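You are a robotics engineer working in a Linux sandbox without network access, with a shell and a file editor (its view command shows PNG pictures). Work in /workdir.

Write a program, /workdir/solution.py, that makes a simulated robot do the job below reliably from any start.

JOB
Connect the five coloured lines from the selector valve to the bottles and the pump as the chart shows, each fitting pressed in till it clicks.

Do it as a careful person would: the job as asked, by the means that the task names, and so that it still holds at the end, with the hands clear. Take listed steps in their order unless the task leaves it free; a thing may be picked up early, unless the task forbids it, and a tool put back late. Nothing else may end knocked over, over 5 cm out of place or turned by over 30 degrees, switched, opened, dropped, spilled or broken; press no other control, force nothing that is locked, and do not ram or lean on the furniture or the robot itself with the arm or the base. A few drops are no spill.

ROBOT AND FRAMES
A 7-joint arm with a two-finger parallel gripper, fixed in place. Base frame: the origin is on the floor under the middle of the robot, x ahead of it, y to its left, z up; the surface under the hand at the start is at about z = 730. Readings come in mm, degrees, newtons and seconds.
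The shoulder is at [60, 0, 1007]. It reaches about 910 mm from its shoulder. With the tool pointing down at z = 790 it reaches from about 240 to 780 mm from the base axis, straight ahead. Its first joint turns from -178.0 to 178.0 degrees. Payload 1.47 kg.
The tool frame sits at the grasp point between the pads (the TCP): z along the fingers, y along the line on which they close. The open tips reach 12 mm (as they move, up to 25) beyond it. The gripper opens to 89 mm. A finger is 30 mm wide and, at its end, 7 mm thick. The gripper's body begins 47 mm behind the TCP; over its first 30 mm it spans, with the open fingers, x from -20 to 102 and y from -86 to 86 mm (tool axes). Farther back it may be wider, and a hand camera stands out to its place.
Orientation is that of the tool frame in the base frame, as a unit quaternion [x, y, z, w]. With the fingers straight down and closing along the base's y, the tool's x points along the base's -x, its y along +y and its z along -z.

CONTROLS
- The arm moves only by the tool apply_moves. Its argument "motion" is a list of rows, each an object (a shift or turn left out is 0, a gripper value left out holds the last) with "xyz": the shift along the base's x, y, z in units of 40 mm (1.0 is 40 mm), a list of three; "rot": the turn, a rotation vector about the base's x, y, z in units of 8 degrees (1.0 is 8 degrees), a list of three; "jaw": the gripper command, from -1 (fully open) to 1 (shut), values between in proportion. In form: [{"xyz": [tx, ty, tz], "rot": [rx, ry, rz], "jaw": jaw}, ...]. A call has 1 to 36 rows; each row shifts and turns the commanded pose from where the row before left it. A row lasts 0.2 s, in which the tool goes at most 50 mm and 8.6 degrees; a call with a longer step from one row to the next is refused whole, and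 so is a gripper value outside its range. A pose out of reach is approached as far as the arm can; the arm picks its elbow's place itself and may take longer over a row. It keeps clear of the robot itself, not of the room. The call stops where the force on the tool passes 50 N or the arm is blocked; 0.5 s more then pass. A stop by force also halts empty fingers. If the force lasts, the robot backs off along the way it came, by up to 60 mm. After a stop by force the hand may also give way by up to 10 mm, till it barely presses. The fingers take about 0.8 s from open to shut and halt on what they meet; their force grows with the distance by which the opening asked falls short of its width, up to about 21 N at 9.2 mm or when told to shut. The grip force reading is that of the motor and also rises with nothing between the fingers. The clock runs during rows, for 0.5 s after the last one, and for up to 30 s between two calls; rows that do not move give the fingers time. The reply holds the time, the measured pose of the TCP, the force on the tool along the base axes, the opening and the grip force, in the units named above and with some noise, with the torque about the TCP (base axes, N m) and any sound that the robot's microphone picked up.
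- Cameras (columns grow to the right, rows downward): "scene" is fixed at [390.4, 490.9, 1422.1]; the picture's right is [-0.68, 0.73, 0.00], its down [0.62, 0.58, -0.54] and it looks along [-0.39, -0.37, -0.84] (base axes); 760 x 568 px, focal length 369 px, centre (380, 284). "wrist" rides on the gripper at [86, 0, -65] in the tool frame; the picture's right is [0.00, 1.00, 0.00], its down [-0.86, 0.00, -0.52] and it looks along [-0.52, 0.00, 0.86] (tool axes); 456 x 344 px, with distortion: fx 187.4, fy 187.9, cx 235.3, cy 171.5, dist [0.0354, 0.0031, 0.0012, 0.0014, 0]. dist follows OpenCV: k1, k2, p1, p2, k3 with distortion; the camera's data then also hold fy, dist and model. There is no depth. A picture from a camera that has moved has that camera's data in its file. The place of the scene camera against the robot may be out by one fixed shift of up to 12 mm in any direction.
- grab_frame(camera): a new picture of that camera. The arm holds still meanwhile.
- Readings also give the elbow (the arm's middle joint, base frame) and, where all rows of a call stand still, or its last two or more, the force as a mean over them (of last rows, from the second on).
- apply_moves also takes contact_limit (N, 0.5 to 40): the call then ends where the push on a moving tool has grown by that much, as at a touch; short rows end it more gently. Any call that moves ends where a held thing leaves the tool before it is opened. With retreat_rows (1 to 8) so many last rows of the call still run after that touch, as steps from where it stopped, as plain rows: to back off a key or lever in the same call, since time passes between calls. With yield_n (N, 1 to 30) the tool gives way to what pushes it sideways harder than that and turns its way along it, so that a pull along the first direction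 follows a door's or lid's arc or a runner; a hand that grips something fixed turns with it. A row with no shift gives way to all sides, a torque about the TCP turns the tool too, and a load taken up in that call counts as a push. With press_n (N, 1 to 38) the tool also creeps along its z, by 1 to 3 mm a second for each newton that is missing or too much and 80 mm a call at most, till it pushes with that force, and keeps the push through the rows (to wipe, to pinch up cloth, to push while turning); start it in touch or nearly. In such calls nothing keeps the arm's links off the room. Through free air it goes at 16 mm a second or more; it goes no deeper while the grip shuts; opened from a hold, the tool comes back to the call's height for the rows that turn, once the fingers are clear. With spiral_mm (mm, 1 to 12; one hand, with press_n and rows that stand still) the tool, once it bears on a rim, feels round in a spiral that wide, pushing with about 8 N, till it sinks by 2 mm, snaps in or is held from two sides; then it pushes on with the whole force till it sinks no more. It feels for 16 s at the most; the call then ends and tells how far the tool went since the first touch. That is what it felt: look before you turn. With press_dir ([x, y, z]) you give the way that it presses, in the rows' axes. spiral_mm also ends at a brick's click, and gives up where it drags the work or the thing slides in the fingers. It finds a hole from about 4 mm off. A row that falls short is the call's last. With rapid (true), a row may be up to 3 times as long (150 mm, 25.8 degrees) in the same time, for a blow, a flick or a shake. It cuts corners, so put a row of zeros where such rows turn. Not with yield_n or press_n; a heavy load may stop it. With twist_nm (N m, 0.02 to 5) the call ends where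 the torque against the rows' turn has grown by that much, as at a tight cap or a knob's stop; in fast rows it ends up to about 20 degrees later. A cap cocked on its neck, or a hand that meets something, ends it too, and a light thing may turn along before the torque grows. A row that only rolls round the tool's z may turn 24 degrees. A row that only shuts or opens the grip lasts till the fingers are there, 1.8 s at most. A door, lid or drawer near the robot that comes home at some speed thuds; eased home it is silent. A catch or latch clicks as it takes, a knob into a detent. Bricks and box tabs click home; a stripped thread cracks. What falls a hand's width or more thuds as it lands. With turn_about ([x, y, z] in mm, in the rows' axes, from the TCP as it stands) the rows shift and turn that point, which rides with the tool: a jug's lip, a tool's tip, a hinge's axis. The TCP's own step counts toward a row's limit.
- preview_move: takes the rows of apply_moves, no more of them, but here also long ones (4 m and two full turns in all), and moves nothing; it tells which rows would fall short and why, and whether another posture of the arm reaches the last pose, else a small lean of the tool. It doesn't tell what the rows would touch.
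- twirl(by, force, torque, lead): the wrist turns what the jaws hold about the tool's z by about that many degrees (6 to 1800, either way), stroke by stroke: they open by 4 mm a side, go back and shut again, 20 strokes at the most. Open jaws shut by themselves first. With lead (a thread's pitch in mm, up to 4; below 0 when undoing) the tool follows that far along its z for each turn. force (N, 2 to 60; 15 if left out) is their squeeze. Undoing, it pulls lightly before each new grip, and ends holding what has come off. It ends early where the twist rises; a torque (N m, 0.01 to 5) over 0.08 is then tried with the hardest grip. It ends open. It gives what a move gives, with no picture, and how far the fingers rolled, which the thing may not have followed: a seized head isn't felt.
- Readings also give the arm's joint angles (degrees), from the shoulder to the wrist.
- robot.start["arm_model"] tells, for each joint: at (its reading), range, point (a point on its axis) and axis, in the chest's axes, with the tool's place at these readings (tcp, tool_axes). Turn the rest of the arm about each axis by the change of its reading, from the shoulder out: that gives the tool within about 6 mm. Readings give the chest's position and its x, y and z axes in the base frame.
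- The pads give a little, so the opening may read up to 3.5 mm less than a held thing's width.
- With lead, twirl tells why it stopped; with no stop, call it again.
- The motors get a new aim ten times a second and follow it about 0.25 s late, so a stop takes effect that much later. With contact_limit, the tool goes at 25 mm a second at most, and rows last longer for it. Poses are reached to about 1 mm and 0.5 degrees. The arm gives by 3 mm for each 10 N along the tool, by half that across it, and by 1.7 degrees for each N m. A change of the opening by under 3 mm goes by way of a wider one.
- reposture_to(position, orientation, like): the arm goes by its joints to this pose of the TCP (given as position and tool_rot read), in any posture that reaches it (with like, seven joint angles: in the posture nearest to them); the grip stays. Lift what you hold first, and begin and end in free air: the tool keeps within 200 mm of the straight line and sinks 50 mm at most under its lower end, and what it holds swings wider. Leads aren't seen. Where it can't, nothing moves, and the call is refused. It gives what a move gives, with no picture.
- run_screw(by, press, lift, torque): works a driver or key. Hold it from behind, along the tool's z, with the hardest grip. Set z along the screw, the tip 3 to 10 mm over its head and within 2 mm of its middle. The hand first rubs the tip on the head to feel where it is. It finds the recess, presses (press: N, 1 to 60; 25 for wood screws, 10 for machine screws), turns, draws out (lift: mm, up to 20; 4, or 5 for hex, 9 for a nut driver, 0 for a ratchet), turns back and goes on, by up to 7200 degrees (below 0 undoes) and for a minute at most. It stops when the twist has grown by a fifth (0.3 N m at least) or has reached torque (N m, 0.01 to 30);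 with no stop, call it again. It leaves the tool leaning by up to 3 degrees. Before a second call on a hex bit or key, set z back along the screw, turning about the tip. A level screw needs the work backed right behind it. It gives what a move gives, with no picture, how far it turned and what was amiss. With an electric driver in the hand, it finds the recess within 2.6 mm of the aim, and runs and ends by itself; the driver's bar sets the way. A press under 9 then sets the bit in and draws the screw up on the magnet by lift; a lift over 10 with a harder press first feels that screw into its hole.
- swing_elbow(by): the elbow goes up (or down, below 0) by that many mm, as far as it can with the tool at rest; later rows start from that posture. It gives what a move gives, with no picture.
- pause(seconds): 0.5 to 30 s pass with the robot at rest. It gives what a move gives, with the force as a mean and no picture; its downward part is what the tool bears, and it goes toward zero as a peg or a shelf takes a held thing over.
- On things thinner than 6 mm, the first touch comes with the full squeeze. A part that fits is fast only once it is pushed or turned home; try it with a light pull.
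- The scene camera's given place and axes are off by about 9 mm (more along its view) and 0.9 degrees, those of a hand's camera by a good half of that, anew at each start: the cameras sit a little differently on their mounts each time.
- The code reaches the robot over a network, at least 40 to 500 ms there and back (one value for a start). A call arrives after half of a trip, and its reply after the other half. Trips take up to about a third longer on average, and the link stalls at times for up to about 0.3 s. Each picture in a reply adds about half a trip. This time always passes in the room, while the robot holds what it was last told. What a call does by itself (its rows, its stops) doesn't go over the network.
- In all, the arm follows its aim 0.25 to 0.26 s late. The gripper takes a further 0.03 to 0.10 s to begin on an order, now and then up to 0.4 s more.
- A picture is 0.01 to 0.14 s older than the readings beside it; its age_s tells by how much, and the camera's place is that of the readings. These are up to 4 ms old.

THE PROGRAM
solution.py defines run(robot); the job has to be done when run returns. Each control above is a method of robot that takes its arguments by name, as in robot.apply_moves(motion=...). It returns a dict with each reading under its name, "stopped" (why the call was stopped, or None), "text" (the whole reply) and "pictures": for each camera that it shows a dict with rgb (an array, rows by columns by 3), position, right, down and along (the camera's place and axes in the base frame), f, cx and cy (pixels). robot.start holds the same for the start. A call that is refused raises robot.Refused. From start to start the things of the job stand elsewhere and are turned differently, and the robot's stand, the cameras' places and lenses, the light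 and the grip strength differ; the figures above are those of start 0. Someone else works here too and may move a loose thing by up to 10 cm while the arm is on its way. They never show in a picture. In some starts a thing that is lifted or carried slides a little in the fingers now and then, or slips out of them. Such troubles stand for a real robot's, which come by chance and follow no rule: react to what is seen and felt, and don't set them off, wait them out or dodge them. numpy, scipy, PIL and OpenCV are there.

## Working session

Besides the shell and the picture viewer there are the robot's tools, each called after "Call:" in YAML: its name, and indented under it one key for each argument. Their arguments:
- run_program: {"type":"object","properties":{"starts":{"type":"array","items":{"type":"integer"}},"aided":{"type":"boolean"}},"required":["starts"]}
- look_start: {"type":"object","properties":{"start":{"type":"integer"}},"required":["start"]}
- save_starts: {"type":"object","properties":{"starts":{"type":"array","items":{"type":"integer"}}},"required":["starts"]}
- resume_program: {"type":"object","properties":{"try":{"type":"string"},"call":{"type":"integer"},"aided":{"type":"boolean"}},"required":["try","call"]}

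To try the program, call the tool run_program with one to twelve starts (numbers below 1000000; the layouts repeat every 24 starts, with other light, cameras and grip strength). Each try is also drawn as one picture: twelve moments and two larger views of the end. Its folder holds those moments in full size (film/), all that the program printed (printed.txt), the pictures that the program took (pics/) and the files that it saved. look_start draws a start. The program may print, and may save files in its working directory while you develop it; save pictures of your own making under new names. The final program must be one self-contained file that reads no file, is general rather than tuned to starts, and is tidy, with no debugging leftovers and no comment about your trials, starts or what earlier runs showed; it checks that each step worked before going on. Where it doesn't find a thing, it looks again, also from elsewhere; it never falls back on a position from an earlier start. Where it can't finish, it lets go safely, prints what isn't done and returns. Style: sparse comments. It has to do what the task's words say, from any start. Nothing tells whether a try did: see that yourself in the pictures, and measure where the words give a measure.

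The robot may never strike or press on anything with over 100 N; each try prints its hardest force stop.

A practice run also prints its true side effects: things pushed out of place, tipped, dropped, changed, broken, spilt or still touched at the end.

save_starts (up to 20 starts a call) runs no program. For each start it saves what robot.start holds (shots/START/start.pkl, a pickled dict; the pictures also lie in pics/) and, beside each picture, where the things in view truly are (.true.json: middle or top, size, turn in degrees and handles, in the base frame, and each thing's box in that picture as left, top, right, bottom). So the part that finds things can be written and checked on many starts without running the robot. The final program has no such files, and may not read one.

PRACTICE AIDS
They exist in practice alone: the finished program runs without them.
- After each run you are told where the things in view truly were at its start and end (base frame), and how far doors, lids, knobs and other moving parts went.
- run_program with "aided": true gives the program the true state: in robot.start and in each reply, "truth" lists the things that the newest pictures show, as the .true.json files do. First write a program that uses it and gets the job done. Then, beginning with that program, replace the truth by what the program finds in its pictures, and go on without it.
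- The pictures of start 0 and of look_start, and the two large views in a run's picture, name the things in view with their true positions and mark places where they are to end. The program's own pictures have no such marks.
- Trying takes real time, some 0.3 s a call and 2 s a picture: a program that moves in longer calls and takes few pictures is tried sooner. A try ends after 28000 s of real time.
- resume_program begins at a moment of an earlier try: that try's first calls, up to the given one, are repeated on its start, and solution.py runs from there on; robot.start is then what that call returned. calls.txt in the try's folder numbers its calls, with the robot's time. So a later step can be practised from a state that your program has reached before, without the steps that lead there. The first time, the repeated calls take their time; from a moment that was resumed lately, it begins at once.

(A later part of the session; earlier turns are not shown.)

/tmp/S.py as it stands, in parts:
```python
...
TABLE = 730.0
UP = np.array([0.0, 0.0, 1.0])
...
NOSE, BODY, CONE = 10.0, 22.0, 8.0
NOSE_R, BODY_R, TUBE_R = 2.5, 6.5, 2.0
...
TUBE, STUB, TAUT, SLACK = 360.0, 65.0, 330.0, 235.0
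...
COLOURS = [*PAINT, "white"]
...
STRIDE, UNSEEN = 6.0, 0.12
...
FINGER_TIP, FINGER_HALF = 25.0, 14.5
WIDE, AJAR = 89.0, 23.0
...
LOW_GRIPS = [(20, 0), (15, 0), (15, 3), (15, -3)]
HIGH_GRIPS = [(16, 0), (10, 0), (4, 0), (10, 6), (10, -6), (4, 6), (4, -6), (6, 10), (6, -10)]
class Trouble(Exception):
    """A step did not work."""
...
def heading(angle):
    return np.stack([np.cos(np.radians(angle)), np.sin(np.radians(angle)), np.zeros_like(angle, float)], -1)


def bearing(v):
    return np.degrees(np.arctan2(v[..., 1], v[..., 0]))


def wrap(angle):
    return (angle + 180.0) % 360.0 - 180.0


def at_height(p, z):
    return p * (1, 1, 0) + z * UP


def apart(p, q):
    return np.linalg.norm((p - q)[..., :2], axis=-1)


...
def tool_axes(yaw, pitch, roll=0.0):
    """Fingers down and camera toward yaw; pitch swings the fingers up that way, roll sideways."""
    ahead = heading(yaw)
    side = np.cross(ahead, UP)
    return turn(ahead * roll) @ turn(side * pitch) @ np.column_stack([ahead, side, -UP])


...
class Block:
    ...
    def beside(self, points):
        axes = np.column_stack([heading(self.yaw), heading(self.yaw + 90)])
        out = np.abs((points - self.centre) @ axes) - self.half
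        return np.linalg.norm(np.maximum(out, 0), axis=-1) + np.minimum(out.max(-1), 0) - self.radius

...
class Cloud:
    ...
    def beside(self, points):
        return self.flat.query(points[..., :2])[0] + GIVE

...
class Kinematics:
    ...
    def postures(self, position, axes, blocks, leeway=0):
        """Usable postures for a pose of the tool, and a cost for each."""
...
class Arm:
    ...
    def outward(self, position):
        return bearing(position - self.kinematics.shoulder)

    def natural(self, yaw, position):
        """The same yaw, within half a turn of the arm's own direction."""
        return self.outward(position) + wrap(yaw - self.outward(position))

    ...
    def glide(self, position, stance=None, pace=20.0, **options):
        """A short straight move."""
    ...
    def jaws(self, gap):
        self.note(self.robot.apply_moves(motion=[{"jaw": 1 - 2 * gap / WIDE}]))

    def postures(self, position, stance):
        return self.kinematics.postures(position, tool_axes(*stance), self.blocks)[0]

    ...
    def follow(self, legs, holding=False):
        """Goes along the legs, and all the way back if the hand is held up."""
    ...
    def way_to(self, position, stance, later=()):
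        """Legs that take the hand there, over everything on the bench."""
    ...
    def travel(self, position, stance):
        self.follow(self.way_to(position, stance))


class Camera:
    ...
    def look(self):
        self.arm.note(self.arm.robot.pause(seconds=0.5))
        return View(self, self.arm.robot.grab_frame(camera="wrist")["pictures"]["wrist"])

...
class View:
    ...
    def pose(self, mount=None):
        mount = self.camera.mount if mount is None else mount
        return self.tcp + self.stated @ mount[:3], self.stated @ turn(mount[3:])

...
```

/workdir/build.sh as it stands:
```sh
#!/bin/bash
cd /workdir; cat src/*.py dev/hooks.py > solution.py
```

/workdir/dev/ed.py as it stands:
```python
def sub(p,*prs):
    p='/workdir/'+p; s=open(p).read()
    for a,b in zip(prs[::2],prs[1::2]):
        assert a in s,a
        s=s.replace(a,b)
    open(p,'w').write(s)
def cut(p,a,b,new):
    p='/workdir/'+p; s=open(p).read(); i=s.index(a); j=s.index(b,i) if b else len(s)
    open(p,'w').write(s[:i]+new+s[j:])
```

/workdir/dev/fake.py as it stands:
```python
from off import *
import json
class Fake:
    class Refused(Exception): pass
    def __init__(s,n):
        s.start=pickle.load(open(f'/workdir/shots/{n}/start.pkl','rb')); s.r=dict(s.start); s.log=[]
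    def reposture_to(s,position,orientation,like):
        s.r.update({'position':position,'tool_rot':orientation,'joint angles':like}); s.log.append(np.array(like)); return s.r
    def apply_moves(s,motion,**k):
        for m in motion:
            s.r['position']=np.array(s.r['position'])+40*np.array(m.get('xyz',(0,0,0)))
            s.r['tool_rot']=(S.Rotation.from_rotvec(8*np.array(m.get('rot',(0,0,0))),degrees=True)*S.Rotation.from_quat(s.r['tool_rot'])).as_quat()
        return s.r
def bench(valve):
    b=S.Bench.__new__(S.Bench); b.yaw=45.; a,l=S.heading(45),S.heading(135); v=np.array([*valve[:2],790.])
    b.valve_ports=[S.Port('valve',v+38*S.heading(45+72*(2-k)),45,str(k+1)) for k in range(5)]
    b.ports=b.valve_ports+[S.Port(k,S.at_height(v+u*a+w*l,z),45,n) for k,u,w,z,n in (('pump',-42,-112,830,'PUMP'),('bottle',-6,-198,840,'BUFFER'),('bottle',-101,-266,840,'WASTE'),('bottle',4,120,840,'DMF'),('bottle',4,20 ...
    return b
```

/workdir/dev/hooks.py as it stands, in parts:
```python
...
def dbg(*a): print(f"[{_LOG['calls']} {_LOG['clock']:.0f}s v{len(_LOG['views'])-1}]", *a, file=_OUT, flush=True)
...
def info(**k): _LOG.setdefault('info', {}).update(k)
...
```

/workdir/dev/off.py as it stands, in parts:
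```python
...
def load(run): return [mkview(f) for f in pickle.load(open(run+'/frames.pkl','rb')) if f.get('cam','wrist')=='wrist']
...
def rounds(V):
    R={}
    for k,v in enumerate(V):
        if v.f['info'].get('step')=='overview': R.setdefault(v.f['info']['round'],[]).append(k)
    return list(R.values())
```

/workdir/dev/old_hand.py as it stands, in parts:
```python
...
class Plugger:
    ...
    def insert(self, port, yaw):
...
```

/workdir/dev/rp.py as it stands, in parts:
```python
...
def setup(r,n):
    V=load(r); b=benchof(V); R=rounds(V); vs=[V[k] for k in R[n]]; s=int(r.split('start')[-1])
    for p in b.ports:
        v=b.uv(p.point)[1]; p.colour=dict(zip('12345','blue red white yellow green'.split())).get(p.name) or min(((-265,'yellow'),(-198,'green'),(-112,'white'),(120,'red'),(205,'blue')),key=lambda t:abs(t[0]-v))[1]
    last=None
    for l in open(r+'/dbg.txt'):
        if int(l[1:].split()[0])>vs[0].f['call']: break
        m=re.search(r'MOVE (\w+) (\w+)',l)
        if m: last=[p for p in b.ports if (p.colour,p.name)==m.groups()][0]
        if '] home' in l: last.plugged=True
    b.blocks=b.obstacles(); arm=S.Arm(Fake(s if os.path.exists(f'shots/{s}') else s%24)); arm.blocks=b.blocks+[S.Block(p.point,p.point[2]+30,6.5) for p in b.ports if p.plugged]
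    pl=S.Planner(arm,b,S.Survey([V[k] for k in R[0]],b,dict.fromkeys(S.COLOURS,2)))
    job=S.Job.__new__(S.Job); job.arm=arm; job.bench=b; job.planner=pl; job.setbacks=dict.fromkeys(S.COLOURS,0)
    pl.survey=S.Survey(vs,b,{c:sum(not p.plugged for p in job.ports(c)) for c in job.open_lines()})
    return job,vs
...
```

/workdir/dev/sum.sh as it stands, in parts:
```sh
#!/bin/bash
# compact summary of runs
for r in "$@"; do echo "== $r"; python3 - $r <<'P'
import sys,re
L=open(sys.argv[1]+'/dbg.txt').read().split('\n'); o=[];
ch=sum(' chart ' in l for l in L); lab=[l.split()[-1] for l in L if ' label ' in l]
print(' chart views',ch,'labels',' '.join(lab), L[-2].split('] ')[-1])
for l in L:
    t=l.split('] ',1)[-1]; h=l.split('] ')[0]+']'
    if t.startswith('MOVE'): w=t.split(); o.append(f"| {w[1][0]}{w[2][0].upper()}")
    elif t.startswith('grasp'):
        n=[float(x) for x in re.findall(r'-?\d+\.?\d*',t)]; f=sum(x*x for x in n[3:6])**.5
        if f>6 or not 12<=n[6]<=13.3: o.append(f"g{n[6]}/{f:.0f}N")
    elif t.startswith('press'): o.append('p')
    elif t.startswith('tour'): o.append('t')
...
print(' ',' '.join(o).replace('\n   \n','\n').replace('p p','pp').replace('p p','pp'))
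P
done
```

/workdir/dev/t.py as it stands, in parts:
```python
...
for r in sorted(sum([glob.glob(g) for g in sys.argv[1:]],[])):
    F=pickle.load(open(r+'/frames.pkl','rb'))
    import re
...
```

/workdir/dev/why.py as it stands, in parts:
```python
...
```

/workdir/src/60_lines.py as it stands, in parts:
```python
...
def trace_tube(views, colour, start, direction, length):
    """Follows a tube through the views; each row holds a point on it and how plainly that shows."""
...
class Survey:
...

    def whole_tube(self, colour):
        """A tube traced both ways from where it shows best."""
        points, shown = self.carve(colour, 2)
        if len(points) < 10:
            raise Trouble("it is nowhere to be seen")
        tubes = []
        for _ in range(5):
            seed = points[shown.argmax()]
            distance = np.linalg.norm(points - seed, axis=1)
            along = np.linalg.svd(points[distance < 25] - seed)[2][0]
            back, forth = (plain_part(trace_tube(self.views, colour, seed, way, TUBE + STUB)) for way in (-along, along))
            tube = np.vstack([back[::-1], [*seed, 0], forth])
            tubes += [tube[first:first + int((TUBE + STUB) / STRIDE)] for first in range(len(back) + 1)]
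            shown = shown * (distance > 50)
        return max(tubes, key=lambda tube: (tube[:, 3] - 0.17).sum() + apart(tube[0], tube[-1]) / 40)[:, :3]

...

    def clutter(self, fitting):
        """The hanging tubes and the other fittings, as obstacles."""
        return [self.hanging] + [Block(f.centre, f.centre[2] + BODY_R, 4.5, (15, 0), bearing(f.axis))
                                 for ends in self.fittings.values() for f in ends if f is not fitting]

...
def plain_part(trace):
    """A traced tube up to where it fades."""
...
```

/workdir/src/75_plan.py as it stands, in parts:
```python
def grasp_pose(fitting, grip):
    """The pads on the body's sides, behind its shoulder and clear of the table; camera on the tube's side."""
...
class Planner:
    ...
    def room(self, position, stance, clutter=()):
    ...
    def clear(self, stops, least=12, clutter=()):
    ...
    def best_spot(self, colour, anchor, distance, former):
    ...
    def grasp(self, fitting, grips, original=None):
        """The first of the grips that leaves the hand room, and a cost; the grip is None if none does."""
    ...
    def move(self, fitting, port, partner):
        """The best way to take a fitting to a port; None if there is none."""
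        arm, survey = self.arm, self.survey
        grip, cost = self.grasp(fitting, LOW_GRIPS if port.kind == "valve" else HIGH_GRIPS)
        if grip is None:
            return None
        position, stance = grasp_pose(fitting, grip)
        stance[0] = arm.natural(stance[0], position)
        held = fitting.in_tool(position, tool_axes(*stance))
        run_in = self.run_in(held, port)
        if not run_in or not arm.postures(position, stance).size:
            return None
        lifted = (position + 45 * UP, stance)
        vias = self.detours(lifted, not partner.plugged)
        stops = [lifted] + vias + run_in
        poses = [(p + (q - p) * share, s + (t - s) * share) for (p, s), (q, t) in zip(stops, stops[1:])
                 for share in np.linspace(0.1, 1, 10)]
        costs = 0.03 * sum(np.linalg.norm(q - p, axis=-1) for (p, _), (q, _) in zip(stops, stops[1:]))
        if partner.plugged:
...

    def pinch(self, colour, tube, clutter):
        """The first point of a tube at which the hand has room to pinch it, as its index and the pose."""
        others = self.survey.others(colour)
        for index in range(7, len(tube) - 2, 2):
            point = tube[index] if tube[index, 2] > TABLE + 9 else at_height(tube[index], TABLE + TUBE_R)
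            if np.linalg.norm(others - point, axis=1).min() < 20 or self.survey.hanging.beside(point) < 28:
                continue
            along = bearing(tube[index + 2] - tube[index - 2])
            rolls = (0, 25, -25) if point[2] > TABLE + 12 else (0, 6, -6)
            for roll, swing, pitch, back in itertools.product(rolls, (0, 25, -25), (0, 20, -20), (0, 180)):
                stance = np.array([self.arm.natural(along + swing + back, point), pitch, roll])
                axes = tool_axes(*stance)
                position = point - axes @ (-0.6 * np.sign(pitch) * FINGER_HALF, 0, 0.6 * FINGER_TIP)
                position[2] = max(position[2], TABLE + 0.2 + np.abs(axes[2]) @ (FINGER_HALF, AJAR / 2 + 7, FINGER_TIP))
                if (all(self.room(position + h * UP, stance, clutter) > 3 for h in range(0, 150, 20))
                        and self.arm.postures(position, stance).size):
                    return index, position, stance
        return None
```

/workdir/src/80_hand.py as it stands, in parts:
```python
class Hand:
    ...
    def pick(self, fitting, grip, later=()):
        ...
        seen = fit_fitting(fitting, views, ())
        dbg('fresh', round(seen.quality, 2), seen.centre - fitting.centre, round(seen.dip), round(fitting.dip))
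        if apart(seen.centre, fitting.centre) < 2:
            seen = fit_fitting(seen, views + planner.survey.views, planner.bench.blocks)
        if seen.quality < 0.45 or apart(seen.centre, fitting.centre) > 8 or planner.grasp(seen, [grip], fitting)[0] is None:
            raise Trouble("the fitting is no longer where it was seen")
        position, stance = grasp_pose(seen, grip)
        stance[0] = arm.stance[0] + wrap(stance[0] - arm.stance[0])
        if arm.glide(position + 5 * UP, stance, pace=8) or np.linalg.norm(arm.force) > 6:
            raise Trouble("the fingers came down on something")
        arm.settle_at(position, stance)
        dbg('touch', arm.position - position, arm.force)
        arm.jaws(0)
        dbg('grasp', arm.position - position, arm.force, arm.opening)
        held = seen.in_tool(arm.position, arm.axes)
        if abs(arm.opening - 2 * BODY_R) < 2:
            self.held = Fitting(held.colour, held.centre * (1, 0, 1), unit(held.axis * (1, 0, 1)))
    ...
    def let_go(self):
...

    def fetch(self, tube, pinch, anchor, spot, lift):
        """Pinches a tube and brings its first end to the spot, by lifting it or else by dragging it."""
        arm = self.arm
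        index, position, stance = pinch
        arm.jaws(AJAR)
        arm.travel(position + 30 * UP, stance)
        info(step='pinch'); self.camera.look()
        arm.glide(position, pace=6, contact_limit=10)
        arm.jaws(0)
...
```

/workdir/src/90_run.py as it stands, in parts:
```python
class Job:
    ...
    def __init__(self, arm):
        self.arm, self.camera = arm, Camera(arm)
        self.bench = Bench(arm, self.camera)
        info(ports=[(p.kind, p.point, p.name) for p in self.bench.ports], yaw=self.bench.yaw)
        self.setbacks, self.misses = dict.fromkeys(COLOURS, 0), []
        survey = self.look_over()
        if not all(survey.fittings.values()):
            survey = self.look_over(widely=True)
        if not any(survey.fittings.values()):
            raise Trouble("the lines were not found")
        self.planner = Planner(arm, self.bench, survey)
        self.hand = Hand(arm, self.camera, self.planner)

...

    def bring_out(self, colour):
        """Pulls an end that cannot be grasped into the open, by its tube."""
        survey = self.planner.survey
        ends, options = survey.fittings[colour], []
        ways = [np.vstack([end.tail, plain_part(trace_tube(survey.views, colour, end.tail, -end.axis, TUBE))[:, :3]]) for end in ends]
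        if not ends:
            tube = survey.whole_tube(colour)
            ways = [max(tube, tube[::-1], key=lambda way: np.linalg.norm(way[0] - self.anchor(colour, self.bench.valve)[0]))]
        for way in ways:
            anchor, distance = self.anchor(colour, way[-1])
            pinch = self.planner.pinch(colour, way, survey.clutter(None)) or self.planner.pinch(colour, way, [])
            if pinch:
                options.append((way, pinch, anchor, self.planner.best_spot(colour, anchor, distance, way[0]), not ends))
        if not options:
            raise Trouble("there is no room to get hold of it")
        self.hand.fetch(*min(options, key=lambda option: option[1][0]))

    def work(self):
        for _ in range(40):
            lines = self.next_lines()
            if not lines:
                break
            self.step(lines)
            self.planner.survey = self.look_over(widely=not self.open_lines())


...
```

```bash
cd /workdir && python3 - <<'E'
import sys; sys.path.insert(0,'dev')
from ed import *
cut('src/75_plan.py','    def pinch(self',None,'''    def pinch(self, colour, line, clutter, tried):
        """The first point of a line that the hand can get at to pinch it, as its index and the pose."""
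        arm, others = self.arm, self.survey.others(colour)
        ports = np.array([port.point for port in self.bench.ports])
        for index in [2, *range(8, len(line) - 2, 2)]:
            point = line[index] if line[index, 2] > TABLE + 9 else at_height(line[index], TABLE + TUBE_R)
            if (np.linalg.norm(np.vstack([others, *tried]) - point, axis=1).min() < 20
                    or np.linalg.norm(ports + BODY * UP - point, axis=1).min() < STUB or self.survey.hanging.beside(point) < 28):
                continue
            along = bearing(line[index + 2] - line[index - 2])
            rolls = (0, 25, -25) if point[2] > TABLE + 12 else (0, 6, -6)
            swings = (0, 25, -25) if index > 2 else (0, 10, -10)
            for roll, swing, pitch, back in itertools.product(rolls, swings, (0, 20, -20), (0, 180)):
                stance = np.array([arm.natural(along + swing + back, point), pitch, roll])
                axes = tool_axes(*stance)
                position = point - axes @ (-0.6 * np.sign(pitch) * FINGER_HALF, 0, 0.6 * FINGER_TIP)
                position[2] = max(position[2], TABLE + 0.2 + np.abs(axes[2]) @ (FINGER_HALF, AJAR / 2 + 7, FINGER_TIP))
                if (all(self.room(position + h * UP, stance, clutter) > 3 for h in range(0, 150, 20))
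                        and arm.way_to(position + 30 * UP, stance)):
                    return index, position, stance
        return None


''')
cut('src/80_hand.py','    def fetch(self',None,'''    def fetch(self, line, pinch, anchor, spot, end_seen):
        """Pinches a line and brings its first end to the spot; an end that is not seen is lifted well clear."""
        arm = self.arm
        index, position, stance = pinch
        arm.jaws(AJAR)
        arm.travel(position + 30 * UP, stance)
        info(step='pinch'); self.camera.look()
        arm.glide(position, pace=6, contact_limit=10)
        arm.jaws(0)
        dbg('pinch', index, len(line), position, stance, arm.opening, arm.force, end_seen)
        if arm.opening < 1:
            raise Trouble("the fingers missed the line")
        traced = np.inf if end_seen else (len(line) - index) * STRIDE + np.linalg.norm(line[-1] - anchor) - 30
        leash = max(min(traced, TUBE - index * STRIDE), 50)
        loose = max(TUBE - leash, 20)
        back = heading(bearing(anchor - spot))
        swing = wrap(bearing(back) - bearing(line[index + 2] - line[index - 2]))
        aside = np.clip(arm.stance[0] + swing - arm.outward(spot), -150, 150)

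        def within_leash(point, height):
            rise = np.clip(TABLE + height - anchor[2], -0.8 * leash, 0.8 * leash)
            reach = min(apart(point, anchor), np.sqrt(leash ** 2 - rise ** 2))
            return anchor + reach * heading(bearing(point - anchor)) + rise * UP

        def route(yaw):
            stops, turned = [(arm.position + 5 * UP, arm.stance)], np.array([yaw, 0, 0])
            if loose > 140 or not end_seen:
                stops += [(within_leash(position, 130 + loose), arm.stance * (1, 0, 0)), (within_leash(spot, 130 + loose), turned)]
            for height in np.arange(36 + 0.15 * loose, 130 + loose, 15):
                goal = within_leash(spot + 0.7 * loose * back, height)
                low = [(goal, stops[-1][1]), (goal, turned)]
                if self.planner.clear(stops[-1:] + low, 2):
                    return arm.route(stops + low)
            return arm.route(stops)

        arm.glide(arm.position + 25 * UP, pace=8)
        arm.follow(next(filter(None, (route(arm.outward(spot) + share * aside) for share in (1, 0.7, 0.3))), []))
        info(step='fetched'); self.camera.look()
        self.let_go()


''')
sub('src/80_hand.py','arm.glide(position + 5 * UP, stance, pace=8) or','arm.glide(position + 5 * UP, stance, pace=5, contact_limit=6) or')
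cut('src/90_run.py','    def bring_out','    def work','''    def bring_out(self, colour):
        """Moves an end that cannot be grasped for plugging into the open."""
        planner, survey = self.planner, self.planner.survey
        ends, options = survey.fittings[colour], []
        lines = [survey.line_from(end) for end in ends]
        if not ends:
            tube = survey.whole_tube(colour)
            lines = [max(tube, tube[::-1], key=lambda line: np.linalg.norm(line[0] - self.anchor(colour, self.bench.valve)[0]))]
        for line in lines:
            anchor, distance = self.anchor(colour, line[-1])
            pinch = planner.pinch(colour, line, survey.clutter(*ends), self.tried) or planner.pinch(colour, line, [], self.tried)
            if pinch:
                options.append((line, pinch, anchor, planner.best_spot(colour, anchor, distance, line[0])))
        if not options:
            self.tried = []
            raise Trouble("there is no room to get hold of it")
        line, pinch, anchor, spot = min(options, key=lambda option: option[1][0])
        self.tried.append(line[pinch[0]])
        self.hand.fetch(line, pinch, anchor, spot, bool(ends))

''')
sub('src/90_run.py','self.setbacks, self.misses = dict.fromkeys(COLOURS, 0), []','self.setbacks, self.misses, self.tried = dict.fromkeys(COLOURS, 0), [], []')
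sub('src/60_lines.py','''    def whole_tube(self''','''    def line_from(self, fitting):
        """Points along a fitting and its tube; the third is the fitting's middle."""
        tube = plain_part(trace_tube(self.views, fitting.colour, fitting.tail, -fitting.axis, TUBE))[:, :3]
        return np.vstack([fitting.centre - np.outer(np.arange(-2, 4) * STRIDE, fitting.axis), tube])

    def whole_tube(self''','def clutter(self, fitting):','def clutter(self, *fittings):','if f is not fitting]','if f not in fittings]')
sub('dev/rp.py','job.setbacks=dict.fromkeys(S.COLOURS,0)','job.setbacks=dict.fromkeys(S.COLOURS,0); job.tried=[]; job.misses=[]')
E
./build.sh; grep -n "clutter(" src/*; python3 dev/rp.py 029_3118:8; grep -l "pinch" runs/*/dbg.txt
```

```text
src/60_lines.py:193:    def clutter(self, *fittings):
src/75_plan.py:61:        clutter = self.survey.clutter(original or fitting)
src/90_run.py:105:            pinch = planner.pinch(colour, line, survey.clutter(*ends), self.tried) or planner.pinch(colour, line, [], self.tried)
029_3118:8 [('b', [-84, 186])] 0.0
    fetch [-90, 175, 11] 61 2 [-84, 186, 25] [64.2  0.   0. ] [-204, 11, 6] True
runs/017_start31/dbg.txt
runs/017_start41/dbg.txt
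runs/018_start55/dbg.txt
runs/019_start25/dbg.txt
runs/019_start28/dbg.txt
runs/019_start34/dbg.txt
runs/019_start36/dbg.txt
runs/021_start2001/dbg.txt
runs/021_start2002/dbg.txt
runs/021_start2003/dbg.txt
runs/021_start2004/dbg.txt
runs/021_start2006/dbg.txt
runs/022_start104/dbg.txt
runs/022_start106/dbg.txt
runs/029_start3118/dbg.txt
runs/029_start99/dbg.txt
```

```bash
cd /workdir && cat > dev/pr.py <<'E'
from fake import *
import re
out=[]
for r in sys.argv[1:]:
    if not os.path.exists(r+'/frames.pkl'): continue
    F=pickle.load(open(r+'/frames.pkl','rb')); V=load(r); R=rounds(V)
    for l in open(r+'/dbg.txt'):
        if '] pinch' in l:
            c=int(l[1:].split()[0]); n=max(i for i,k in enumerate(R) if F[k[0]]['call']<c)
            out.append(r.split('/')[1].replace('_start','_')+f':{n}')
print(' '.join(out))
E
L=$(python3 dev/pr.py runs/018_start55 runs/019_start{25,28,34,36} runs/022_start{104,106} runs/029_start99); echo $L; grep -h "] pinch" runs/018_start55/dbg.txt runs/019_start{25,28,34,36}/dbg.txt runs/022_start{104,106}/dbg.txt runs/029_start99/dbg.txt; timeout 560 python3 dev/rp.py $L
```

```text
018_55:9 019_25:8 019_28:7 019_34:9 019_36:8 022_104:8 022_106:9 029_99:6
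[902 1433s v79] pinch 7 61 [117.23 682.52 755.2 ] [-24.13   0.     0.  ] 3.0 [ 0.02 -0.01 -0.02] False
[780 1121s v73] pinch 7 48 [256.48 524.11 755.2 ] [80.98  0.    0.  ] 2.8 [ 0.07 -0.01 -0.06] False
[768 1026s v72] pinch 7 61 [155.26 576.95 755.2 ] [83.99  0.    0.  ] 3.3 [ 0.08 -0.58  1.74] False
[886 1337s v80] pinch 7 61 [254.37 618.75 755.2 ] [-26.4   0.    0. ] 2.7 [ 0.09 -0.11 -0.07] False
[752 955s v73] pinch 7 38 [-75.64 658.65 755.2 ] [54.59  0.    0.  ] 2.4 [ 0.11 -0.05  0.26] False
[777 1015s v71] pinch 7 28 [ 79.5  655.51 755.2 ] [87.93  0.    0.  ] 2.1 [-0.13  0.03  0.53] False
[919 1211s v79] pinch 7 61 [254.15 618.18 755.2 ] [-26.3   0.    0. ] 2.7 [ 0.11 -0.23  0.03] False
[637 808s v64] pinch 7 70 [146.43 366.85 756.91] [40.04  0.    0.  ] 2.8 [0.07 0.09 0.01] True
018_55:9 [('g', [-69, 206]), ('g', [-83, -189])] 1.0Traceback (most recent call last):
  File "/workdir/dev/rp.py", line 24, in <module>
    for m in sorted(filter(None,ms),key=lambda m:m.cost)[:2]: print('   ',m.fitting.colour,U(m.fitting.centre)[1],m.port.name,m.grip,round(m.cost),U(m.stops[1][0]),U(m.stops[2][0]),'land',U(m.landing)[:2])
                                                                                                                                                                                              ^^^^^^^^^
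AttributeError: 'Move' object has no attribute 'landing'
```

```bash
cd /workdir && sed -i "s/,'land',U(m.landing)\[:2\])/)/" dev/rp.py && timeout 560 python3 dev/rp.py 018_55:9 019_25:8 019_28:7 019_34:9 019_36:8 022_104:8 022_106:9 029_99:6
```

```text
018_55:9 [('g', [-69, 206]), ('g', [-83, -189])] 0.9
    green 206 bottle (6, 10) -10 [-320, 0, 390] [-180, -175, 220]
019_25:8 [('b', [-183, -6])] 0.5
    blue -6 1 (20, 0) 5 [-158, 20, 77] [-145, 35, 80]
019_28:7 [('b', [-165, 0])] 0.6
    blue 0 1 (20, 0) 5 [-150, 22, 77] [-145, 35, 80]
019_34:9 [('g', [-69, 214])] 0.1
    fetch [-68, 226, 5] 66 2 [-70, 211, 30] [-81.43  20.     6.  ] [-183, 182, 6] True
019_36:8 [('b', [-237, 202])] 0.6
    blue 202 1 (20, 0) 9 [-219, 190, 77] [-215, 175, 80]
022_104:8 [('b', [-161, 108])] 0.4
    fetch [-169, 98, 8] 33 2 [-161, 108, 25] [48.77  0.    0.  ] [-205, 10, 6] True
022_106:9 [('g', [-72, 212])] 0.1
    fetch [-72, 224, 5] 66 2 [-73, 209, 30] [-81.2  20.    6. ] [-186, 179, 6] True
029_99:6 [] 0.0
    fetch [-317, -49, -1] 70 2 [-305, -50, 25] [2.15 0.   0.  ] [-213, 116, 6] False
```

```bash
cd /workdir && python3 - <<'E'
import sys; sys.path.insert(0,'dev')
from ed import *
sub('src/75_plan.py','for index in [2, *range(8, len(line) - 2, 2)]:','for index in [2] * bool(self.survey.fittings[colour]) + list(range(8, len(line) - 2, 2)):')
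E
./build.sh; python3 dev/why.py 022_104:8 022_106:9; grep -n "plug\|MOVE\|seen" runs/022_start104/dbg.txt | tail -12
```

```text
== 022_104:8
blue [-161.1  107.5    7.1] -131 cover 0.0 hang 163
   1 rooms [29, 32, 30, 35] bare [29, 32, 30, 35] (20, 0)
      rel yaw 6 run_in 4 postures 0 [] move False
== 022_106:9
green [-71.7 212.4   5.9] 89 cover 0.0 hang 57
   5 rooms [-7, -11, -8, -14] bare [-7, -11, -8, -14] None
   bottle rooms [-10, -13, -15, -6, -20, -7, -21, -2, -25] bare [-10, -13, -15, -6, -20, -7, -21, -2, -25] None
65:[555 719s v50] seen {'red': [([-204, -67, 7], -150, -2, 0.86)]}
66:[555 719s v50] MOVE red 2 grip (20, 0) hi [-186, -47, 77] via [-180, -35, 80] front [-101, 36, 117] yaw 0
74:[644 836s v57] seen {'green': [([-92, 223, 7], 90, 6, 0.84), ([-92, -173, 7], -90, 5, 0.83)], 'blue': [([-129, 211, 6], 90, 5, 0.88), ([-129, -186, 7], -90, 5, 0.86)]}
76:[644 836s v57] MOVE blue bottle grip (16, 0) hi [-270, -60, 390] via [-180, 175, 220] front [-106, 205, 166] yaw 0
84:[738 967s v64] seen {'blue': [([-161, 107, 7], -132, -6, 0.85)]}
86:[767 998s v70] seen {'blue': [([-161, 107, 7], -131, -6, 0.83)]}
88:[805 1045s v75] seen {'blue': [([-149, 69, 8], -128, -5, 0.83)]}
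89:[805 1045s v75] MOVE blue 1 grip (20, 0) hi [-142, 76, 77] via [-145, 70, 80] front [-143, 36, 117] yaw -7
97:[896 1166s v82] seen {'green': [([-92, 223, 6], 90, 4, 0.85), ([-92, -174, 7], -90, 4, 0.83)]}
99:[896 1166s v82] MOVE green bottle grip (4, 0) hi [-320, 0, 390] via [-145, -175, 220] front [-112, -172, 161] yaw -14
108:[992 1294s v89] seen {'green': [([-178, 26, 7], 129, 0, 0.83)]}
109:[992 1294s v89] MOVE green 5 grip (20, 0) hi [-157, 8, 77] via [-145, 0, 80] front [-142, -9, 117] yaw -7
```

```bash
cd /workdir && python3 - <<'E'
import sys; sys.path.insert(0,'dev')
from ed import *
sub('src/75_plan.py','''        grip, cost = self.grasp(fitting, LOW_GRIPS if port.kind == "valve" else HIGH_GRIPS)
        if grip is None:
''','''        grips = LOW_GRIPS if port.kind == "valve" else HIGH_GRIPS
        grips = [grip for grip in grips if arm.postures(*grasp_pose(fitting, grip)).size]
        grip, cost = self.grasp(fitting, grips) if grips else (None, np.inf)
        if grip is None:
''','if not run_in or not arm.postures(position, stance).size:','if not run_in:')
E
./build.sh; python3 dev/rp.py 022_104:8 029_99:6
```

```text
022_104:8 [('b', [-161, 108])] 0.8
    blue 108 1 (15, 0) 6 [-148, 112, 77] [-145, 105, 80]
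029_99:6 [] 0.0
    fetch [-317, -49, -1] 70 8 [-271, -50, 29] [-6.3  0.   0. ] [-213, 116, 6] False
```

Call:
run_program:
  starts: [3118,106,104,34,4000,4001,4002,4003]

```text
start 3118: the program ran to its end; ended at 1433 s after 1089 calls; force stops 0; side effects: none; picture: runs/030_start3118/film.png
truly, at the start (base frame, mm): red line middle [80.0, 473.0, 732.0]; red fitting middle [-56.0, 620.0, 736.0], turned 43.0 degrees; red fitting middle [215.0, 326.0, 736.0], turned 43.0 degrees; white line middle [119.0, 498.0, 732.0]; white fitting middle [-22.0, 640.0, 736.0], turned 45.0 degrees; white fitting middle [261.0, 357.0, 736.0], turned 45.0 degrees; yellow line middle [137.0, 533.0, 732.0]; yellow fitting middle [-4.0, 675.0, 736.0], turned 45.0 degrees; yellow fitting middle [279.0, 392.0, 736.0], turned 45.0 degrees; blue line middle [172.0, 551.0, 732.0]; blue fitting middle [30.0, 692.0, 736.0], turned 45.0 degrees; blue fitting middle [313.0, 409.0, 736.0], turned 45.0 degrees; green line middle [202.0, 584.0, 732.0]; green fitting middle [63.0, 727.0, 736.0], turned 44.0 degrees; green fitting middle [342.0, 440.0, 736.0], turned 44.0 degrees; tip rack middle [605.0, 315.0, 757.0], turned -45.0 degrees
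truly, at the end (base frame, mm): red line middle [267.0, 685.0, 852.0]; red fitting middle [191.0, 721.0, 850.0], turned 68.0 degrees; red fitting middle [255.0, 667.0, 800.0], turned -113.0 degrees; white line middle [355.0, 624.0, 897.0]; white fitting middle [300.0, 660.0, 800.0], turned 54.0 degrees; white fitting middle [322.0, 524.0, 840.0], turned -134.0 degrees; yellow line middle [370.0, 488.0, 842.0]; yellow fitting middle [306.0, 616.0, 800.0], turned 53.0 degrees; yellow fitting middle [389.0, 374.0, 851.0], turned -162.0 degrees; blue line middle [171.0, 704.0, 816.0]; blue fitting middle [235.0, 627.0, 800.0], turned -75.0 degrees; blue fitting middle [130.0, 780.0, 850.0], turned -110.0 degrees; green line middle [334.0, 518.0, 824.0]; green fitting middle [266.0, 595.0, 800.0], turned -29.0 degrees; green fitting middle [409.0, 489.0, 850.0], turned -124.0 degrees; line chart middle [501.0, 669.0, 863.0], turned -55.0 degrees
All five lines are connected.

start 106: the program ran to its end; ended at 1483 s after 1125 calls; force stops 0; side effects: none; picture: runs/030_start106/film.png
truly, at the start (base frame, mm): red line middle [298.0, 352.0, 732.0]; red fitting middle [159.0, 495.0, 736.0], turned 44.0 degrees; red fitting middle [437.0, 208.0, 736.0], turned 44.0 degrees; white line middle [246.0, 433.0, 732.0]; white fitting middle [112.0, 581.0, 736.0], turned 42.0 degrees; white fitting middle [380.0, 284.0, 736.0], turned 42.0 degrees; yellow line middle [279.0, 462.0, 732.0]; yellow fitting middle [137.0, 604.0, 736.0], turned 45.0 degrees; yellow fitting middle [420.0, 321.0, 736.0], turned 45.0 degrees; blue line middle [313.0, 480.0, 732.0]; blue fitting middle [172.0, 622.0, 736.0], turned 45.0 degrees; blue fitting middle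 [455.0, 339.0, 736.0], turned 45.0 degrees; green line middle [350.0, 520.0, 732.0]; green fitting middle [212.0, 665.0, 736.0], turned 44.0 degrees; green fitting middle [488.0, 375.0, 736.0], turned 44.0 degrees
truly, at the end (base frame, mm): red line middle [428.0, 611.0, 881.0]; red fitting middle [332.0, 650.0, 850.0], turned 69.0 degrees; red fitting middle [397.0, 596.0, 800.0], turned -165.0 degrees; white line middle [510.0, 545.0, 882.0]; white fitting middle [441.0, 589.0, 800.0], turned 10.0 degrees; white fitting middle [464.0, 453.0, 841.0], turned -146.0 degrees; yellow line middle [488.0, 415.0, 826.0]; yellow fitting middle [448.0, 545.0, 800.0], turned 1.0 degrees; yellow fitting middle [530.0, 303.0, 851.0], turned -85.0 degrees; blue line middle [321.0, 659.0, 830.0]; blue fitting middle [272.0, 710.0, 850.0], turned 67.0 degrees; blue fitting middle [376.0, 556.0, 800.0], turned -43.0 degrees; green line middle [495.0, 438.0, 840.0]; green fitting middle [550.0, 418.0, 851.0], turned 69.0 degrees; green fitting middle [408.0, 525.0, 800.0], turned 32.0 degrees; manifold cover middle [152.0, 866.0, 739.0], turned -45.0 degrees
All five lines are connected.

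start 104: the program ran to its end; ended at 1375 s after 1040 calls; force stops 0; side effects: none; picture: runs/030_start104/film.png
truly, at the start (base frame, mm): red line middle [97.0, 458.0, 732.0]; red fitting middle [-46.0, 598.0, 736.0], turned 46.0 degrees; red fitting middle [241.0, 319.0, 736.0], turned 46.0 degrees; white line middle [168.0, 467.0, 732.0]; white fitting middle [27.0, 607.0, 736.0], turned 46.0 degrees; white fitting middle [319.0, 337.0, 736.0], turned 45.0 degrees; yellow line middle [127.0, 531.0, 733.0]; yellow fitting middle [-12.0, 673.0, 736.0], turned 45.0 degrees; yellow fitting middle [223.0, 363.0, 736.0], turned 11.0 degrees; blue line middle [172.0, 551.0, 732.0]; blue fitting middle [30.0, 692.0, 736.0], turned 45.0 degrees; blue fitting middle [313.0, 409.0, 736.0], turned 45.0 degrees; green line middle [189.0, 585.0, 732.0]; green fitting middle [48.0, 727.0, 736.0], turned 45.0 degrees; green fitting middle [331.0, 444.0, 736.0], turned 45.0 degrees; tip rack middle [605.0, 315.0, 757.0], turned -45.0 degrees
truly, at the end (base frame, mm): red line middle [266.0, 684.0, 851.0]; red fitting middle [190.0, 721.0, 850.0], turned 68.0 degrees; red fitting middle [255.0, 667.0, 800.0], turned -113.0 degrees; white line middle [367.0, 616.0, 880.0]; white fitting middle [299.0, 660.0, 800.0], turned 11.0 degrees; white fitting middle [322.0, 524.0, 841.0], turned -134.0 degrees; yellow line middle [394.0, 503.0, 860.0]; yellow fitting middle [306.0, 616.0, 800.0], turned 9.0 degrees; yellow fitting middle [389.0, 374.0, 850.0], turned -161.0 degrees; blue line middle [230.0, 737.0, 879.0]; blue fitting middle [235.0, 627.0, 800.0], turned -123.0 degrees; blue fitting middle [131.0, 781.0, 851.0], turned -113.0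 degrees; green line middle [357.0, 591.0, 886.0]; green fitting middle [266.0, 595.0, 800.0], turned 53.0 degrees; green fitting middle [409.0, 489.0, 850.0], turned -126.0 degrees; line chart middle [521.0, 722.0, 863.0], turned -40.0 degrees
All five lines are connected.

start 34: the program ran to its end; ended at 1694 s after 1123 calls; force stops 0; side effects: none; picture: runs/030_start34/film.png
truly, at the start (base frame, mm): red line middle [298.0, 352.0, 732.0]; red fitting middle [159.0, 495.0, 736.0], turned 44.0 degrees; red fitting middle [437.0, 208.0, 736.0], turned 44.0 degrees; white line middle [246.0, 433.0, 732.0]; white fitting middle [112.0, 581.0, 736.0], turned 42.0 degrees; white fitting middle [380.0, 284.0, 736.0], turned 42.0 degrees; yellow line middle [279.0, 462.0, 732.0]; yellow fitting middle [137.0, 604.0, 736.0], turned 45.0 degrees; yellow fitting middle [420.0, 321.0, 736.0], turned 45.0 degrees; blue line middle [313.0, 480.0, 732.0]; blue fitting middle [172.0, 622.0, 736.0], turned 45.0 degrees; blue fitting middle [455.0, 339.0, 736.0], turned 45.0 degrees; green line middle [350.0, 520.0, 732.0]; green fitting middle [212.0, 665.0, 736.0], turned 44.0 degrees; green fitting middle [488.0, 375.0, 736.0], turned 44.0 degrees
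truly, at the end (base frame, mm): red line middle [407.0, 601.0, 849.0]; red fitting middle [332.0, 650.0, 850.0], turned 68.0 degrees; red fitting middle [397.0, 596.0, 800.0], turned -120.0 degrees; white line middle [458.0, 542.0, 828.0]; white fitting middle [464.0, 453.0, 840.0], turned 33.0 degrees; white fitting middle [440.0, 589.0, 803.0], turned 144.0 degrees; yellow line middle [476.0, 415.0, 823.0]; yellow fitting middle [448.0, 545.0, 800.0], turned 1.0 degrees; yellow fitting middle [529.0, 303.0, 851.0], turned -81.0 degrees; blue line middle [323.0, 647.0, 818.0]; blue fitting middle [272.0, 710.0, 850.0], turned 69.0 degrees; blue fitting middle [377.0, 556.0, 800.0], turned -87.0 degrees; green line middle [496.0, 456.0, 824.0]; green fitting middle [550.0, 418.0, 850.0], turned 60.0 degrees; green fitting middle [408.0, 525.0, 800.0], turned 136.0 degrees; manifold cover middle [152.0, 866.0, 739.0], turned -45.0 degrees
All five lines are connected.

start 4000: the program ran to its end; ended at 1623 s after 1008 calls; force stops 0; side effects: none; picture: runs/030_start4000/film.png
truly, at the start (base frame, mm): red line middle [124.0, 334.0, 732.0]; red fitting middle [-19.0, 474.0, 736.0], turned 46.0 degrees; red fitting middle [267.0, 195.0, 736.0], turned 46.0 degrees; white line middle [186.0, 345.0, 732.0]; white fitting middle [47.0, 489.0, 736.0], turned 44.0 degrees; white fitting middle [325.0, 201.0, 736.0], turned 44.0 degrees; yellow line middle [163.0, 426.0, 732.0]; yellow fitting middle [22.0, 568.0, 736.0], turned 45.0 degrees; yellow fitting middle [304.0, 285.0, 736.0], turned 45.0 degrees; blue line middle [207.0, 445.0, 732.0]; blue fitting middle [66.0, 586.0, 736.0], turned 45.0 degrees; blue fitting middle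 [349.0, 303.0, 736.0], turned 45.0 degrees; green line middle [233.0, 484.0, 732.0]; green fitting middle [95.0, 629.0, 736.0], turned 44.0 degrees; green fitting middle [371.0, 339.0, 736.0], turned 44.0 degrees; tip rack middle [640.0, 209.0, 757.0], turned -45.0 degrees
truly, at the end (base frame, mm): red line middle [303.0, 578.0, 855.0]; red fitting middle [226.0, 615.0, 850.0], turned 68.0 degrees; red fitting middle [290.0, 561.0, 800.0], turned -120.0 degrees; white line middle [338.0, 484.0, 826.0]; white fitting middle [335.0, 554.0, 800.0], turned 9.0 degrees; white fitting middle [357.0, 418.0, 840.0], turned -155.0 degrees; yellow line middle [426.0, 394.0, 867.0]; yellow fitting middle [342.0, 509.0, 800.0], turned -6.0 degrees; yellow fitting middle [424.0, 268.0, 850.0], turned 178.0 degrees; blue line middle [214.0, 615.0, 817.0]; blue fitting middle [270.0, 521.0, 800.0], turned 129.0 degrees; blue fitting middle [166.0, 675.0, 850.0], turned -112.0 degrees; green line middle [383.0, 418.0, 825.0]; green fitting middle [443.0, 383.0, 850.0], turned 49.0 degrees; green fitting middle [302.0, 489.0, 800.0], turned 84.0 degrees; manifold cover middle [46.0, 831.0, 739.0], turned -45.0 degrees
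All five lines are connected.

start 4001: the program ran to its end; ended at 1536 s after 1052 calls; force stops 0; side effects: none; picture: runs/030_start4001/film.png
truly, at the start (base frame, mm): red line middle [258.0, 400.0, 733.0]; red fitting middle [99.0, 518.0, 736.0], turned 51.0 degrees; red fitting middle [423.0, 289.0, 736.0], turned 52.0 degrees; white line middle [217.0, 463.0, 732.0]; white fitting middle [72.0, 600.0, 736.0], turned 46.0 degrees; white fitting middle [357.0, 321.0, 736.0], turned 42.0 degrees; yellow line middle [247.0, 489.0, 732.0]; yellow fitting middle [107.0, 631.0, 736.0], turned 45.0 degrees; yellow fitting middle [388.0, 347.0, 736.0], turned 45.0 degrees; blue line middle [278.0, 515.0, 732.0]; blue fitting middle [136.0, 657.0, 736.0], turned 45.0 degrees; blue fitting middle [419.0, 374.0, 736.0], turned 45.0 degrees; green line middle [292.0, 561.0, 732.0]; green fitting middle [146.0, 698.0, 736.0], turned 47.0 degrees; green fitting middle [437.0, 424.0, 736.0], turned 47.0 degrees
truly, at the end (base frame, mm): red line middle [395.0, 673.0, 879.0]; red fitting middle [296.0, 685.0, 850.0], turned 68.0 degrees; red fitting middle [361.0, 632.0, 800.0], turned -119.0 degrees; white line middle [404.0, 592.0, 845.0]; white fitting middle [406.0, 625.0, 800.0], turned 23.0 degrees; white fitting middle [428.0, 490.0, 841.0], turned -140.0 degrees; yellow line middle [438.0, 453.0, 827.0]; yellow fitting middle [412.0, 580.0, 800.0], turned 53.0 degrees; yellow fitting middle [494.0, 338.0, 851.0], turned -75.0 degrees; blue line middle [285.0, 686.0, 818.0]; blue fitting middle [237.0, 746.0, 850.0], turned 68.0 degrees; blue fitting middle [341.0, 592.0, 800.0], turned -36.0 degrees; green line middle [460.0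, 492.0, 822.0]; green fitting middle [515.0, 454.0, 851.0], turned 62.0 degrees; green fitting middle [373.0, 560.0, 800.0], turned 136.0 degrees; manifold cover middle [117.0, 902.0, 739.0], turned -45.0 degrees
All five lines are connected.

start 4002: the program ran to its end; ended at 1513 s after 1000 calls; force stops 0; side effects: none; picture: runs/030_start4002/film.png
truly, at the start (base frame, mm): red line middle [99.0, 486.0, 733.0]; red fitting middle [-60.0, 602.0, 736.0], turned 56.0 degrees; red fitting middle [217.0, 333.0, 736.0], turned 28.0 degrees; white line middle [142.0, 425.0, 732.0]; white fitting middle [-16.0, 545.0, 736.0], turned 50.0 degrees; white fitting middle [288.0, 294.0, 736.0], turned 37.0 degrees; yellow line middle [153.0, 508.0, 732.0]; yellow fitting middle [18.0, 656.0, 736.0], turned 43.0 degrees; yellow fitting middle [288.0, 361.0, 736.0], turned 43.0 degrees; blue line middle [172.0, 551.0, 732.0]; blue fitting middle [30.0, 692.0, 736.0], turned 45.0 degrees; blue fitting middle [313.0, 409.0, 736.0], turned 45.0 degrees; green line middle [193.0, 591.0, 732.0]; green fitting middle [52.0, 732.0, 736.0], turned 45.0 degrees; green fitting middle [334.0, 449.0, 736.0], turned 45.0 degrees
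truly, at the end (base frame, mm): red line middle [288.0, 716.0, 855.0]; red fitting middle [191.0, 721.0, 850.0], turned 68.0 degrees; red fitting middle [255.0, 667.0, 800.0], turned -112.0 degrees; white line middle [367.0, 622.0, 880.0]; white fitting middle [300.0, 660.0, 800.0], turned 23.0 degrees; white fitting middle [322.0, 524.0, 841.0], turned -134.0 degrees; yellow line middle [392.0, 508.0, 871.0]; yellow fitting middle [306.0, 616.0, 800.0], turned 53.0 degrees; yellow fitting middle [389.0, 374.0, 850.0], turned -162.0 degrees; blue line middle [178.0, 729.0, 828.0]; blue fitting middle [235.0, 627.0, 800.0], turned 150.0 degrees; blue fitting middle [131.0, 781.0, 851.0], turned -111.0 degrees; green line middle [353.0, 545.0, 859.0]; green fitting middle [266.0, 595.0, 800.0], turned 60.0 degrees; green fitting middle [409.0, 489.0, 850.0], turned -125.0 degrees; line chart middle [520.0, 698.0, 863.0], turned -51.0 degrees
All five lines are connected.

start 4003: the program ran to its end; ended at 1376 s after 1005 calls; force stops 0; side effects: none; picture: runs/030_start4003/film.png
truly, at the start (base frame, mm): red line middle [206.0, 280.0, 732.0]; red fitting middle [71.0, 427.0, 736.0], turned 43.0 degrees; red fitting middle [341.0, 132.0, 736.0], turned 42.0 degrees; white line middle [162.0, 366.0, 732.0]; white fitting middle [20.0, 507.0, 736.0], turned 45.0 degrees; white fitting middle [304.0, 224.0, 736.0], turned 45.0 degrees; yellow line middle [210.0, 378.0, 732.0]; yellow fitting middle [70.0, 520.0, 736.0], turned 46.0 degrees; yellow fitting middle [331.0, 221.0, 736.0], turned 30.0 degrees; blue line middle [278.0, 351.0, 732.0]; blue fitting middle [157.0, 509.0, 736.0], turned 37.0 degrees; blue fitting middle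 [398.0, 190.0, 736.0], turned 33.0 degrees; green line middle [276.0, 438.0, 732.0]; green fitting middle [146.0, 590.0, 736.0], turned 40.0 degrees; green fitting middle [405.0, 285.0, 736.0], turned 40.0 degrees; tip rack middle [675.0, 173.0, 757.0], turned -45.0 degrees
truly, at the end (base frame, mm): red line middle [359.0, 556.0, 882.0]; red fitting middle [261.0, 579.0, 850.0], turned 61.0 degrees; red fitting middle [326.0, 525.0, 800.0], turned -120.0 degrees; white line middle [371.0, 445.0, 825.0]; white fitting middle [370.0, 518.0, 800.0], turned 1.0 degrees; white fitting middle [393.0, 383.0, 841.0], turned -162.0 degrees; yellow line middle [461.0, 356.0, 860.0]; yellow fitting middle [459.0, 233.0, 850.0], turned -2.0 degrees; yellow fitting middle [377.0, 474.0, 800.0], turned 122.0 degrees; blue line middle [253.0, 572.0, 817.0]; blue fitting middle [201.0, 639.0, 850.0], turned 67.0 degrees; blue fitting middle [305.0, 486.0, 800.0], turned -104.0 degrees; green line middle [422.0, 387.0, 817.0]; green fitting middle [337.0, 454.0, 800.0], turned -31.0 degrees; green fitting middle [479.0, 347.0, 850.0], turned -127.0 degrees; manifold cover middle [81.0, 795.0, 739.0], turned -45.0 degrees
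All five lines are connected.
```

```bash
cd /workdir && dev/sum.sh runs/030* 2>&1; grep -n "heard" runs/030_start34/dbg.txt; sed -n '/MOVE white/,/MOVE red/p' runs/030_start34/dbg.txt | cut -c1-260
```

```text
== runs/030_start104
 chart views 1 labels 0.9 0.9 0.95 0.93 0.92 real time 1627 cpu 124 MB 374
  | yB p | y4 p | wP p | w3 p | rB p | r2 p | bB p | b1 p | gB 
   [879 1172s v74] REFUSED reposture_to it found no way there; nothing moved
   p | g5 p t
== runs/030_start106
 chart views 1 labels 0.9 0.89 0.95 0.96 0.92 real time 1794 cpu 131 MB 406
  | yB pp | y4 p | wP p | w3 p | rB p | r2 p | bB p | b1 p 
   [890 1190s v79] pinch 2 66 [214.93 659.95 760.43] [-36.02  20.     6.  ] 13.2 [-0.54 -0.08  1.94] True
   | gB pp | g5 p
== runs/030_start3118
 chart views 4 labels 0.88 0.88 0.97 0.95 0.95 real time 1624 cpu 139 MB 383
  | yB p | y4 p | wP p | w3 p | rB p | r2 p | bB p t 
   [785 1046s v74] pinch 20 65 [ 47.37 751.71 758.65] [88.99 20.    0.  ] 2.3 [0.46 0.22 1.31] True
   | b1 p | gB p | g5 p t
== runs/030_start34
 chart views 1 labels 0.92 0.9 0.97 0.94 0.92 real time 1824 cpu 120 MB 405
  | yB pp | y4 g12.7/10N p | wP p | w3 p 
   [435 660s v40] TROUBLE sweep 11
   p | rB p | r2 p | bB p | b1 p 
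   [906 1381s v79] pinch 2 66 [214.65 660.62 760.43] [-35.93  20.     6.  ] 12.9 [ 0.07 -0.27  0.13] True
   | gB p | g5 p
== runs/030_start4000
 chart views 1 labels 0.92 0.89 0.94 0.94 0.93 real time 1778 cpu 120 MB 397
  | yB p | y4 p | wP p | w3 p | rB p | r2 p | bB p | b1 p | gB 
   [861 1397s v74] REFUSED reposture_to it found no way there; nothing moved
   p | g5 p
== runs/030_start4001
 chart views 1 labels 0.94 0.89 0.97 0.95 0.94 real time 1824 cpu 119 MB 397
  | yB p t t t | y4 p | rB p | r2 p | wP p | w3 p | bB p | b1 p | gB p | g5 p
== runs/030_start4002
 chart views 1 labels 0.86 0.83 0.96 0.87 0.85 real time 1680 cpu 120 MB 375
  | yB p | y4 p | rB p | r2 p | wP p | w3 p | bB p | b1 p | gB p | g5 p t
== runs/030_start4003
 chart views 2 labels 0.92 0.87 0.95 0.95 0.91 real time 1578 cpu 114 MB 398
  | yB p | y4 p | wP p | w3 p | rB p | r2 p | bB p | b1 p | gB pp | g5 p
22:[154 227s v19] heard snap
31:[241 360s v26] heard snap
41:[336 511s v33] heard snap
52:[454 694s v40] heard snap
62:[552 846s v47] heard snap
71:[633 970s v54] heard snap
81:[727 1117s v61] heard snap
90:[813 1248s v68] heard snap
106:[980 1489s v87] heard snap
115:[1063 1610s v94] heard snap
[280 416s v29] MOVE white pump grip (16, 0) hi [-320, 180, 390] via [-110, 0, 220] front [-131, -50, 155] yaw -35
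[293 444s v31] fresh 0.75 [ 0.48 -0.25 -2.26] 5 8
[296 451s v31] touch [ 0.43  0.08 -0.06] [-0.1   0.21  0.85]
[297 452s v31] grasp [ 0.43 -0.12 -0.06] [-0.03 -0.02  0.5 ] 12.2
[336 511s v33] heard snap
[336 511s v33] press -0.6/0.1 1.1/1.0 2.5/2.6 3.8/4.0 4.4/6.2 4.8/7.4 6.1/9.3 8.5/8.5 9.9/8.8 [-0.2  -0.16] 12.5
[341 518s v33] pull [ 1.12  0.75 -4.29] 0.3
[349 531s v33] home [-0.57  0.91 11.33] -0.5
[375 567s v36] seen {'white': [([-195, 79, 8], 142, -2, 0.73)]}
[375 567s v36] MOVE white 3 grip (20, 0) hi [-182, 70, 77] via [-180, 70, 80] front [-70, 27, 117] yaw -14
[387 584s v38] fresh 0.72 [ 0.85 -0.4   2.25] 22 -2
[391 592s v38] touch [-0.07 -0.36  0.22] [-0.06 -0.07  0.17]
[392 594s v38] grasp [-0.17 -0.36  1.32] [ 0.04 -0.13  0.02] 12.4
[428 648s v40] press -0.6/0.1 1.1/0.4 2.5/2.6 4.3/3.7 5.0/5.0 5.7/7.0 6.2/8.3 6.6/9.3 8.1/10.5 8.6/11.1 8.8/13.2 9.2/15.4 9.6/17.4 9.8/19.1 [-0.36 -0.67] 12.7
[435 660s v40] TROUBLE sweep 11
[454 694s v40] heard snap
[454 694s v40] press 0.1/-0.1 1.7/0.5 2.9/2.2 3.8/3.6 5.0/4.7 5.5/6.0 6.3/8.1 6.8/9.5 8.2/11.3 8.3/12.5 8.7/14.3 8.8/15.8 9.2/17.5 9.8/19.4 10.8/20.0 [-1.56 -1.17] 12.8
[466 713s v40] pull [-1.21 -0.07 -4.78] 1.7
[474 725s v40] home [-1.47 -1.41 11.59] 0.5
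[501 763s v43] seen {'red': [([-235, -265, 7], -95, 6, 0.87), ([-227, 134, 7], 88, 1, 0.85)]}
[501 763s v43] costs [('r', -265, '2', 15), ('r', -265, 'bottle', -9), ('r', 134, '2', -16), ('r', 134, 'bottle', -30)] cover {'red': 0.0}
[501 763s v43] MOVE red bottle grip (16, 0) hi [-239, 166, 77] via [-250, 210, 80] front [-107, 120, 166] yaw 0
```

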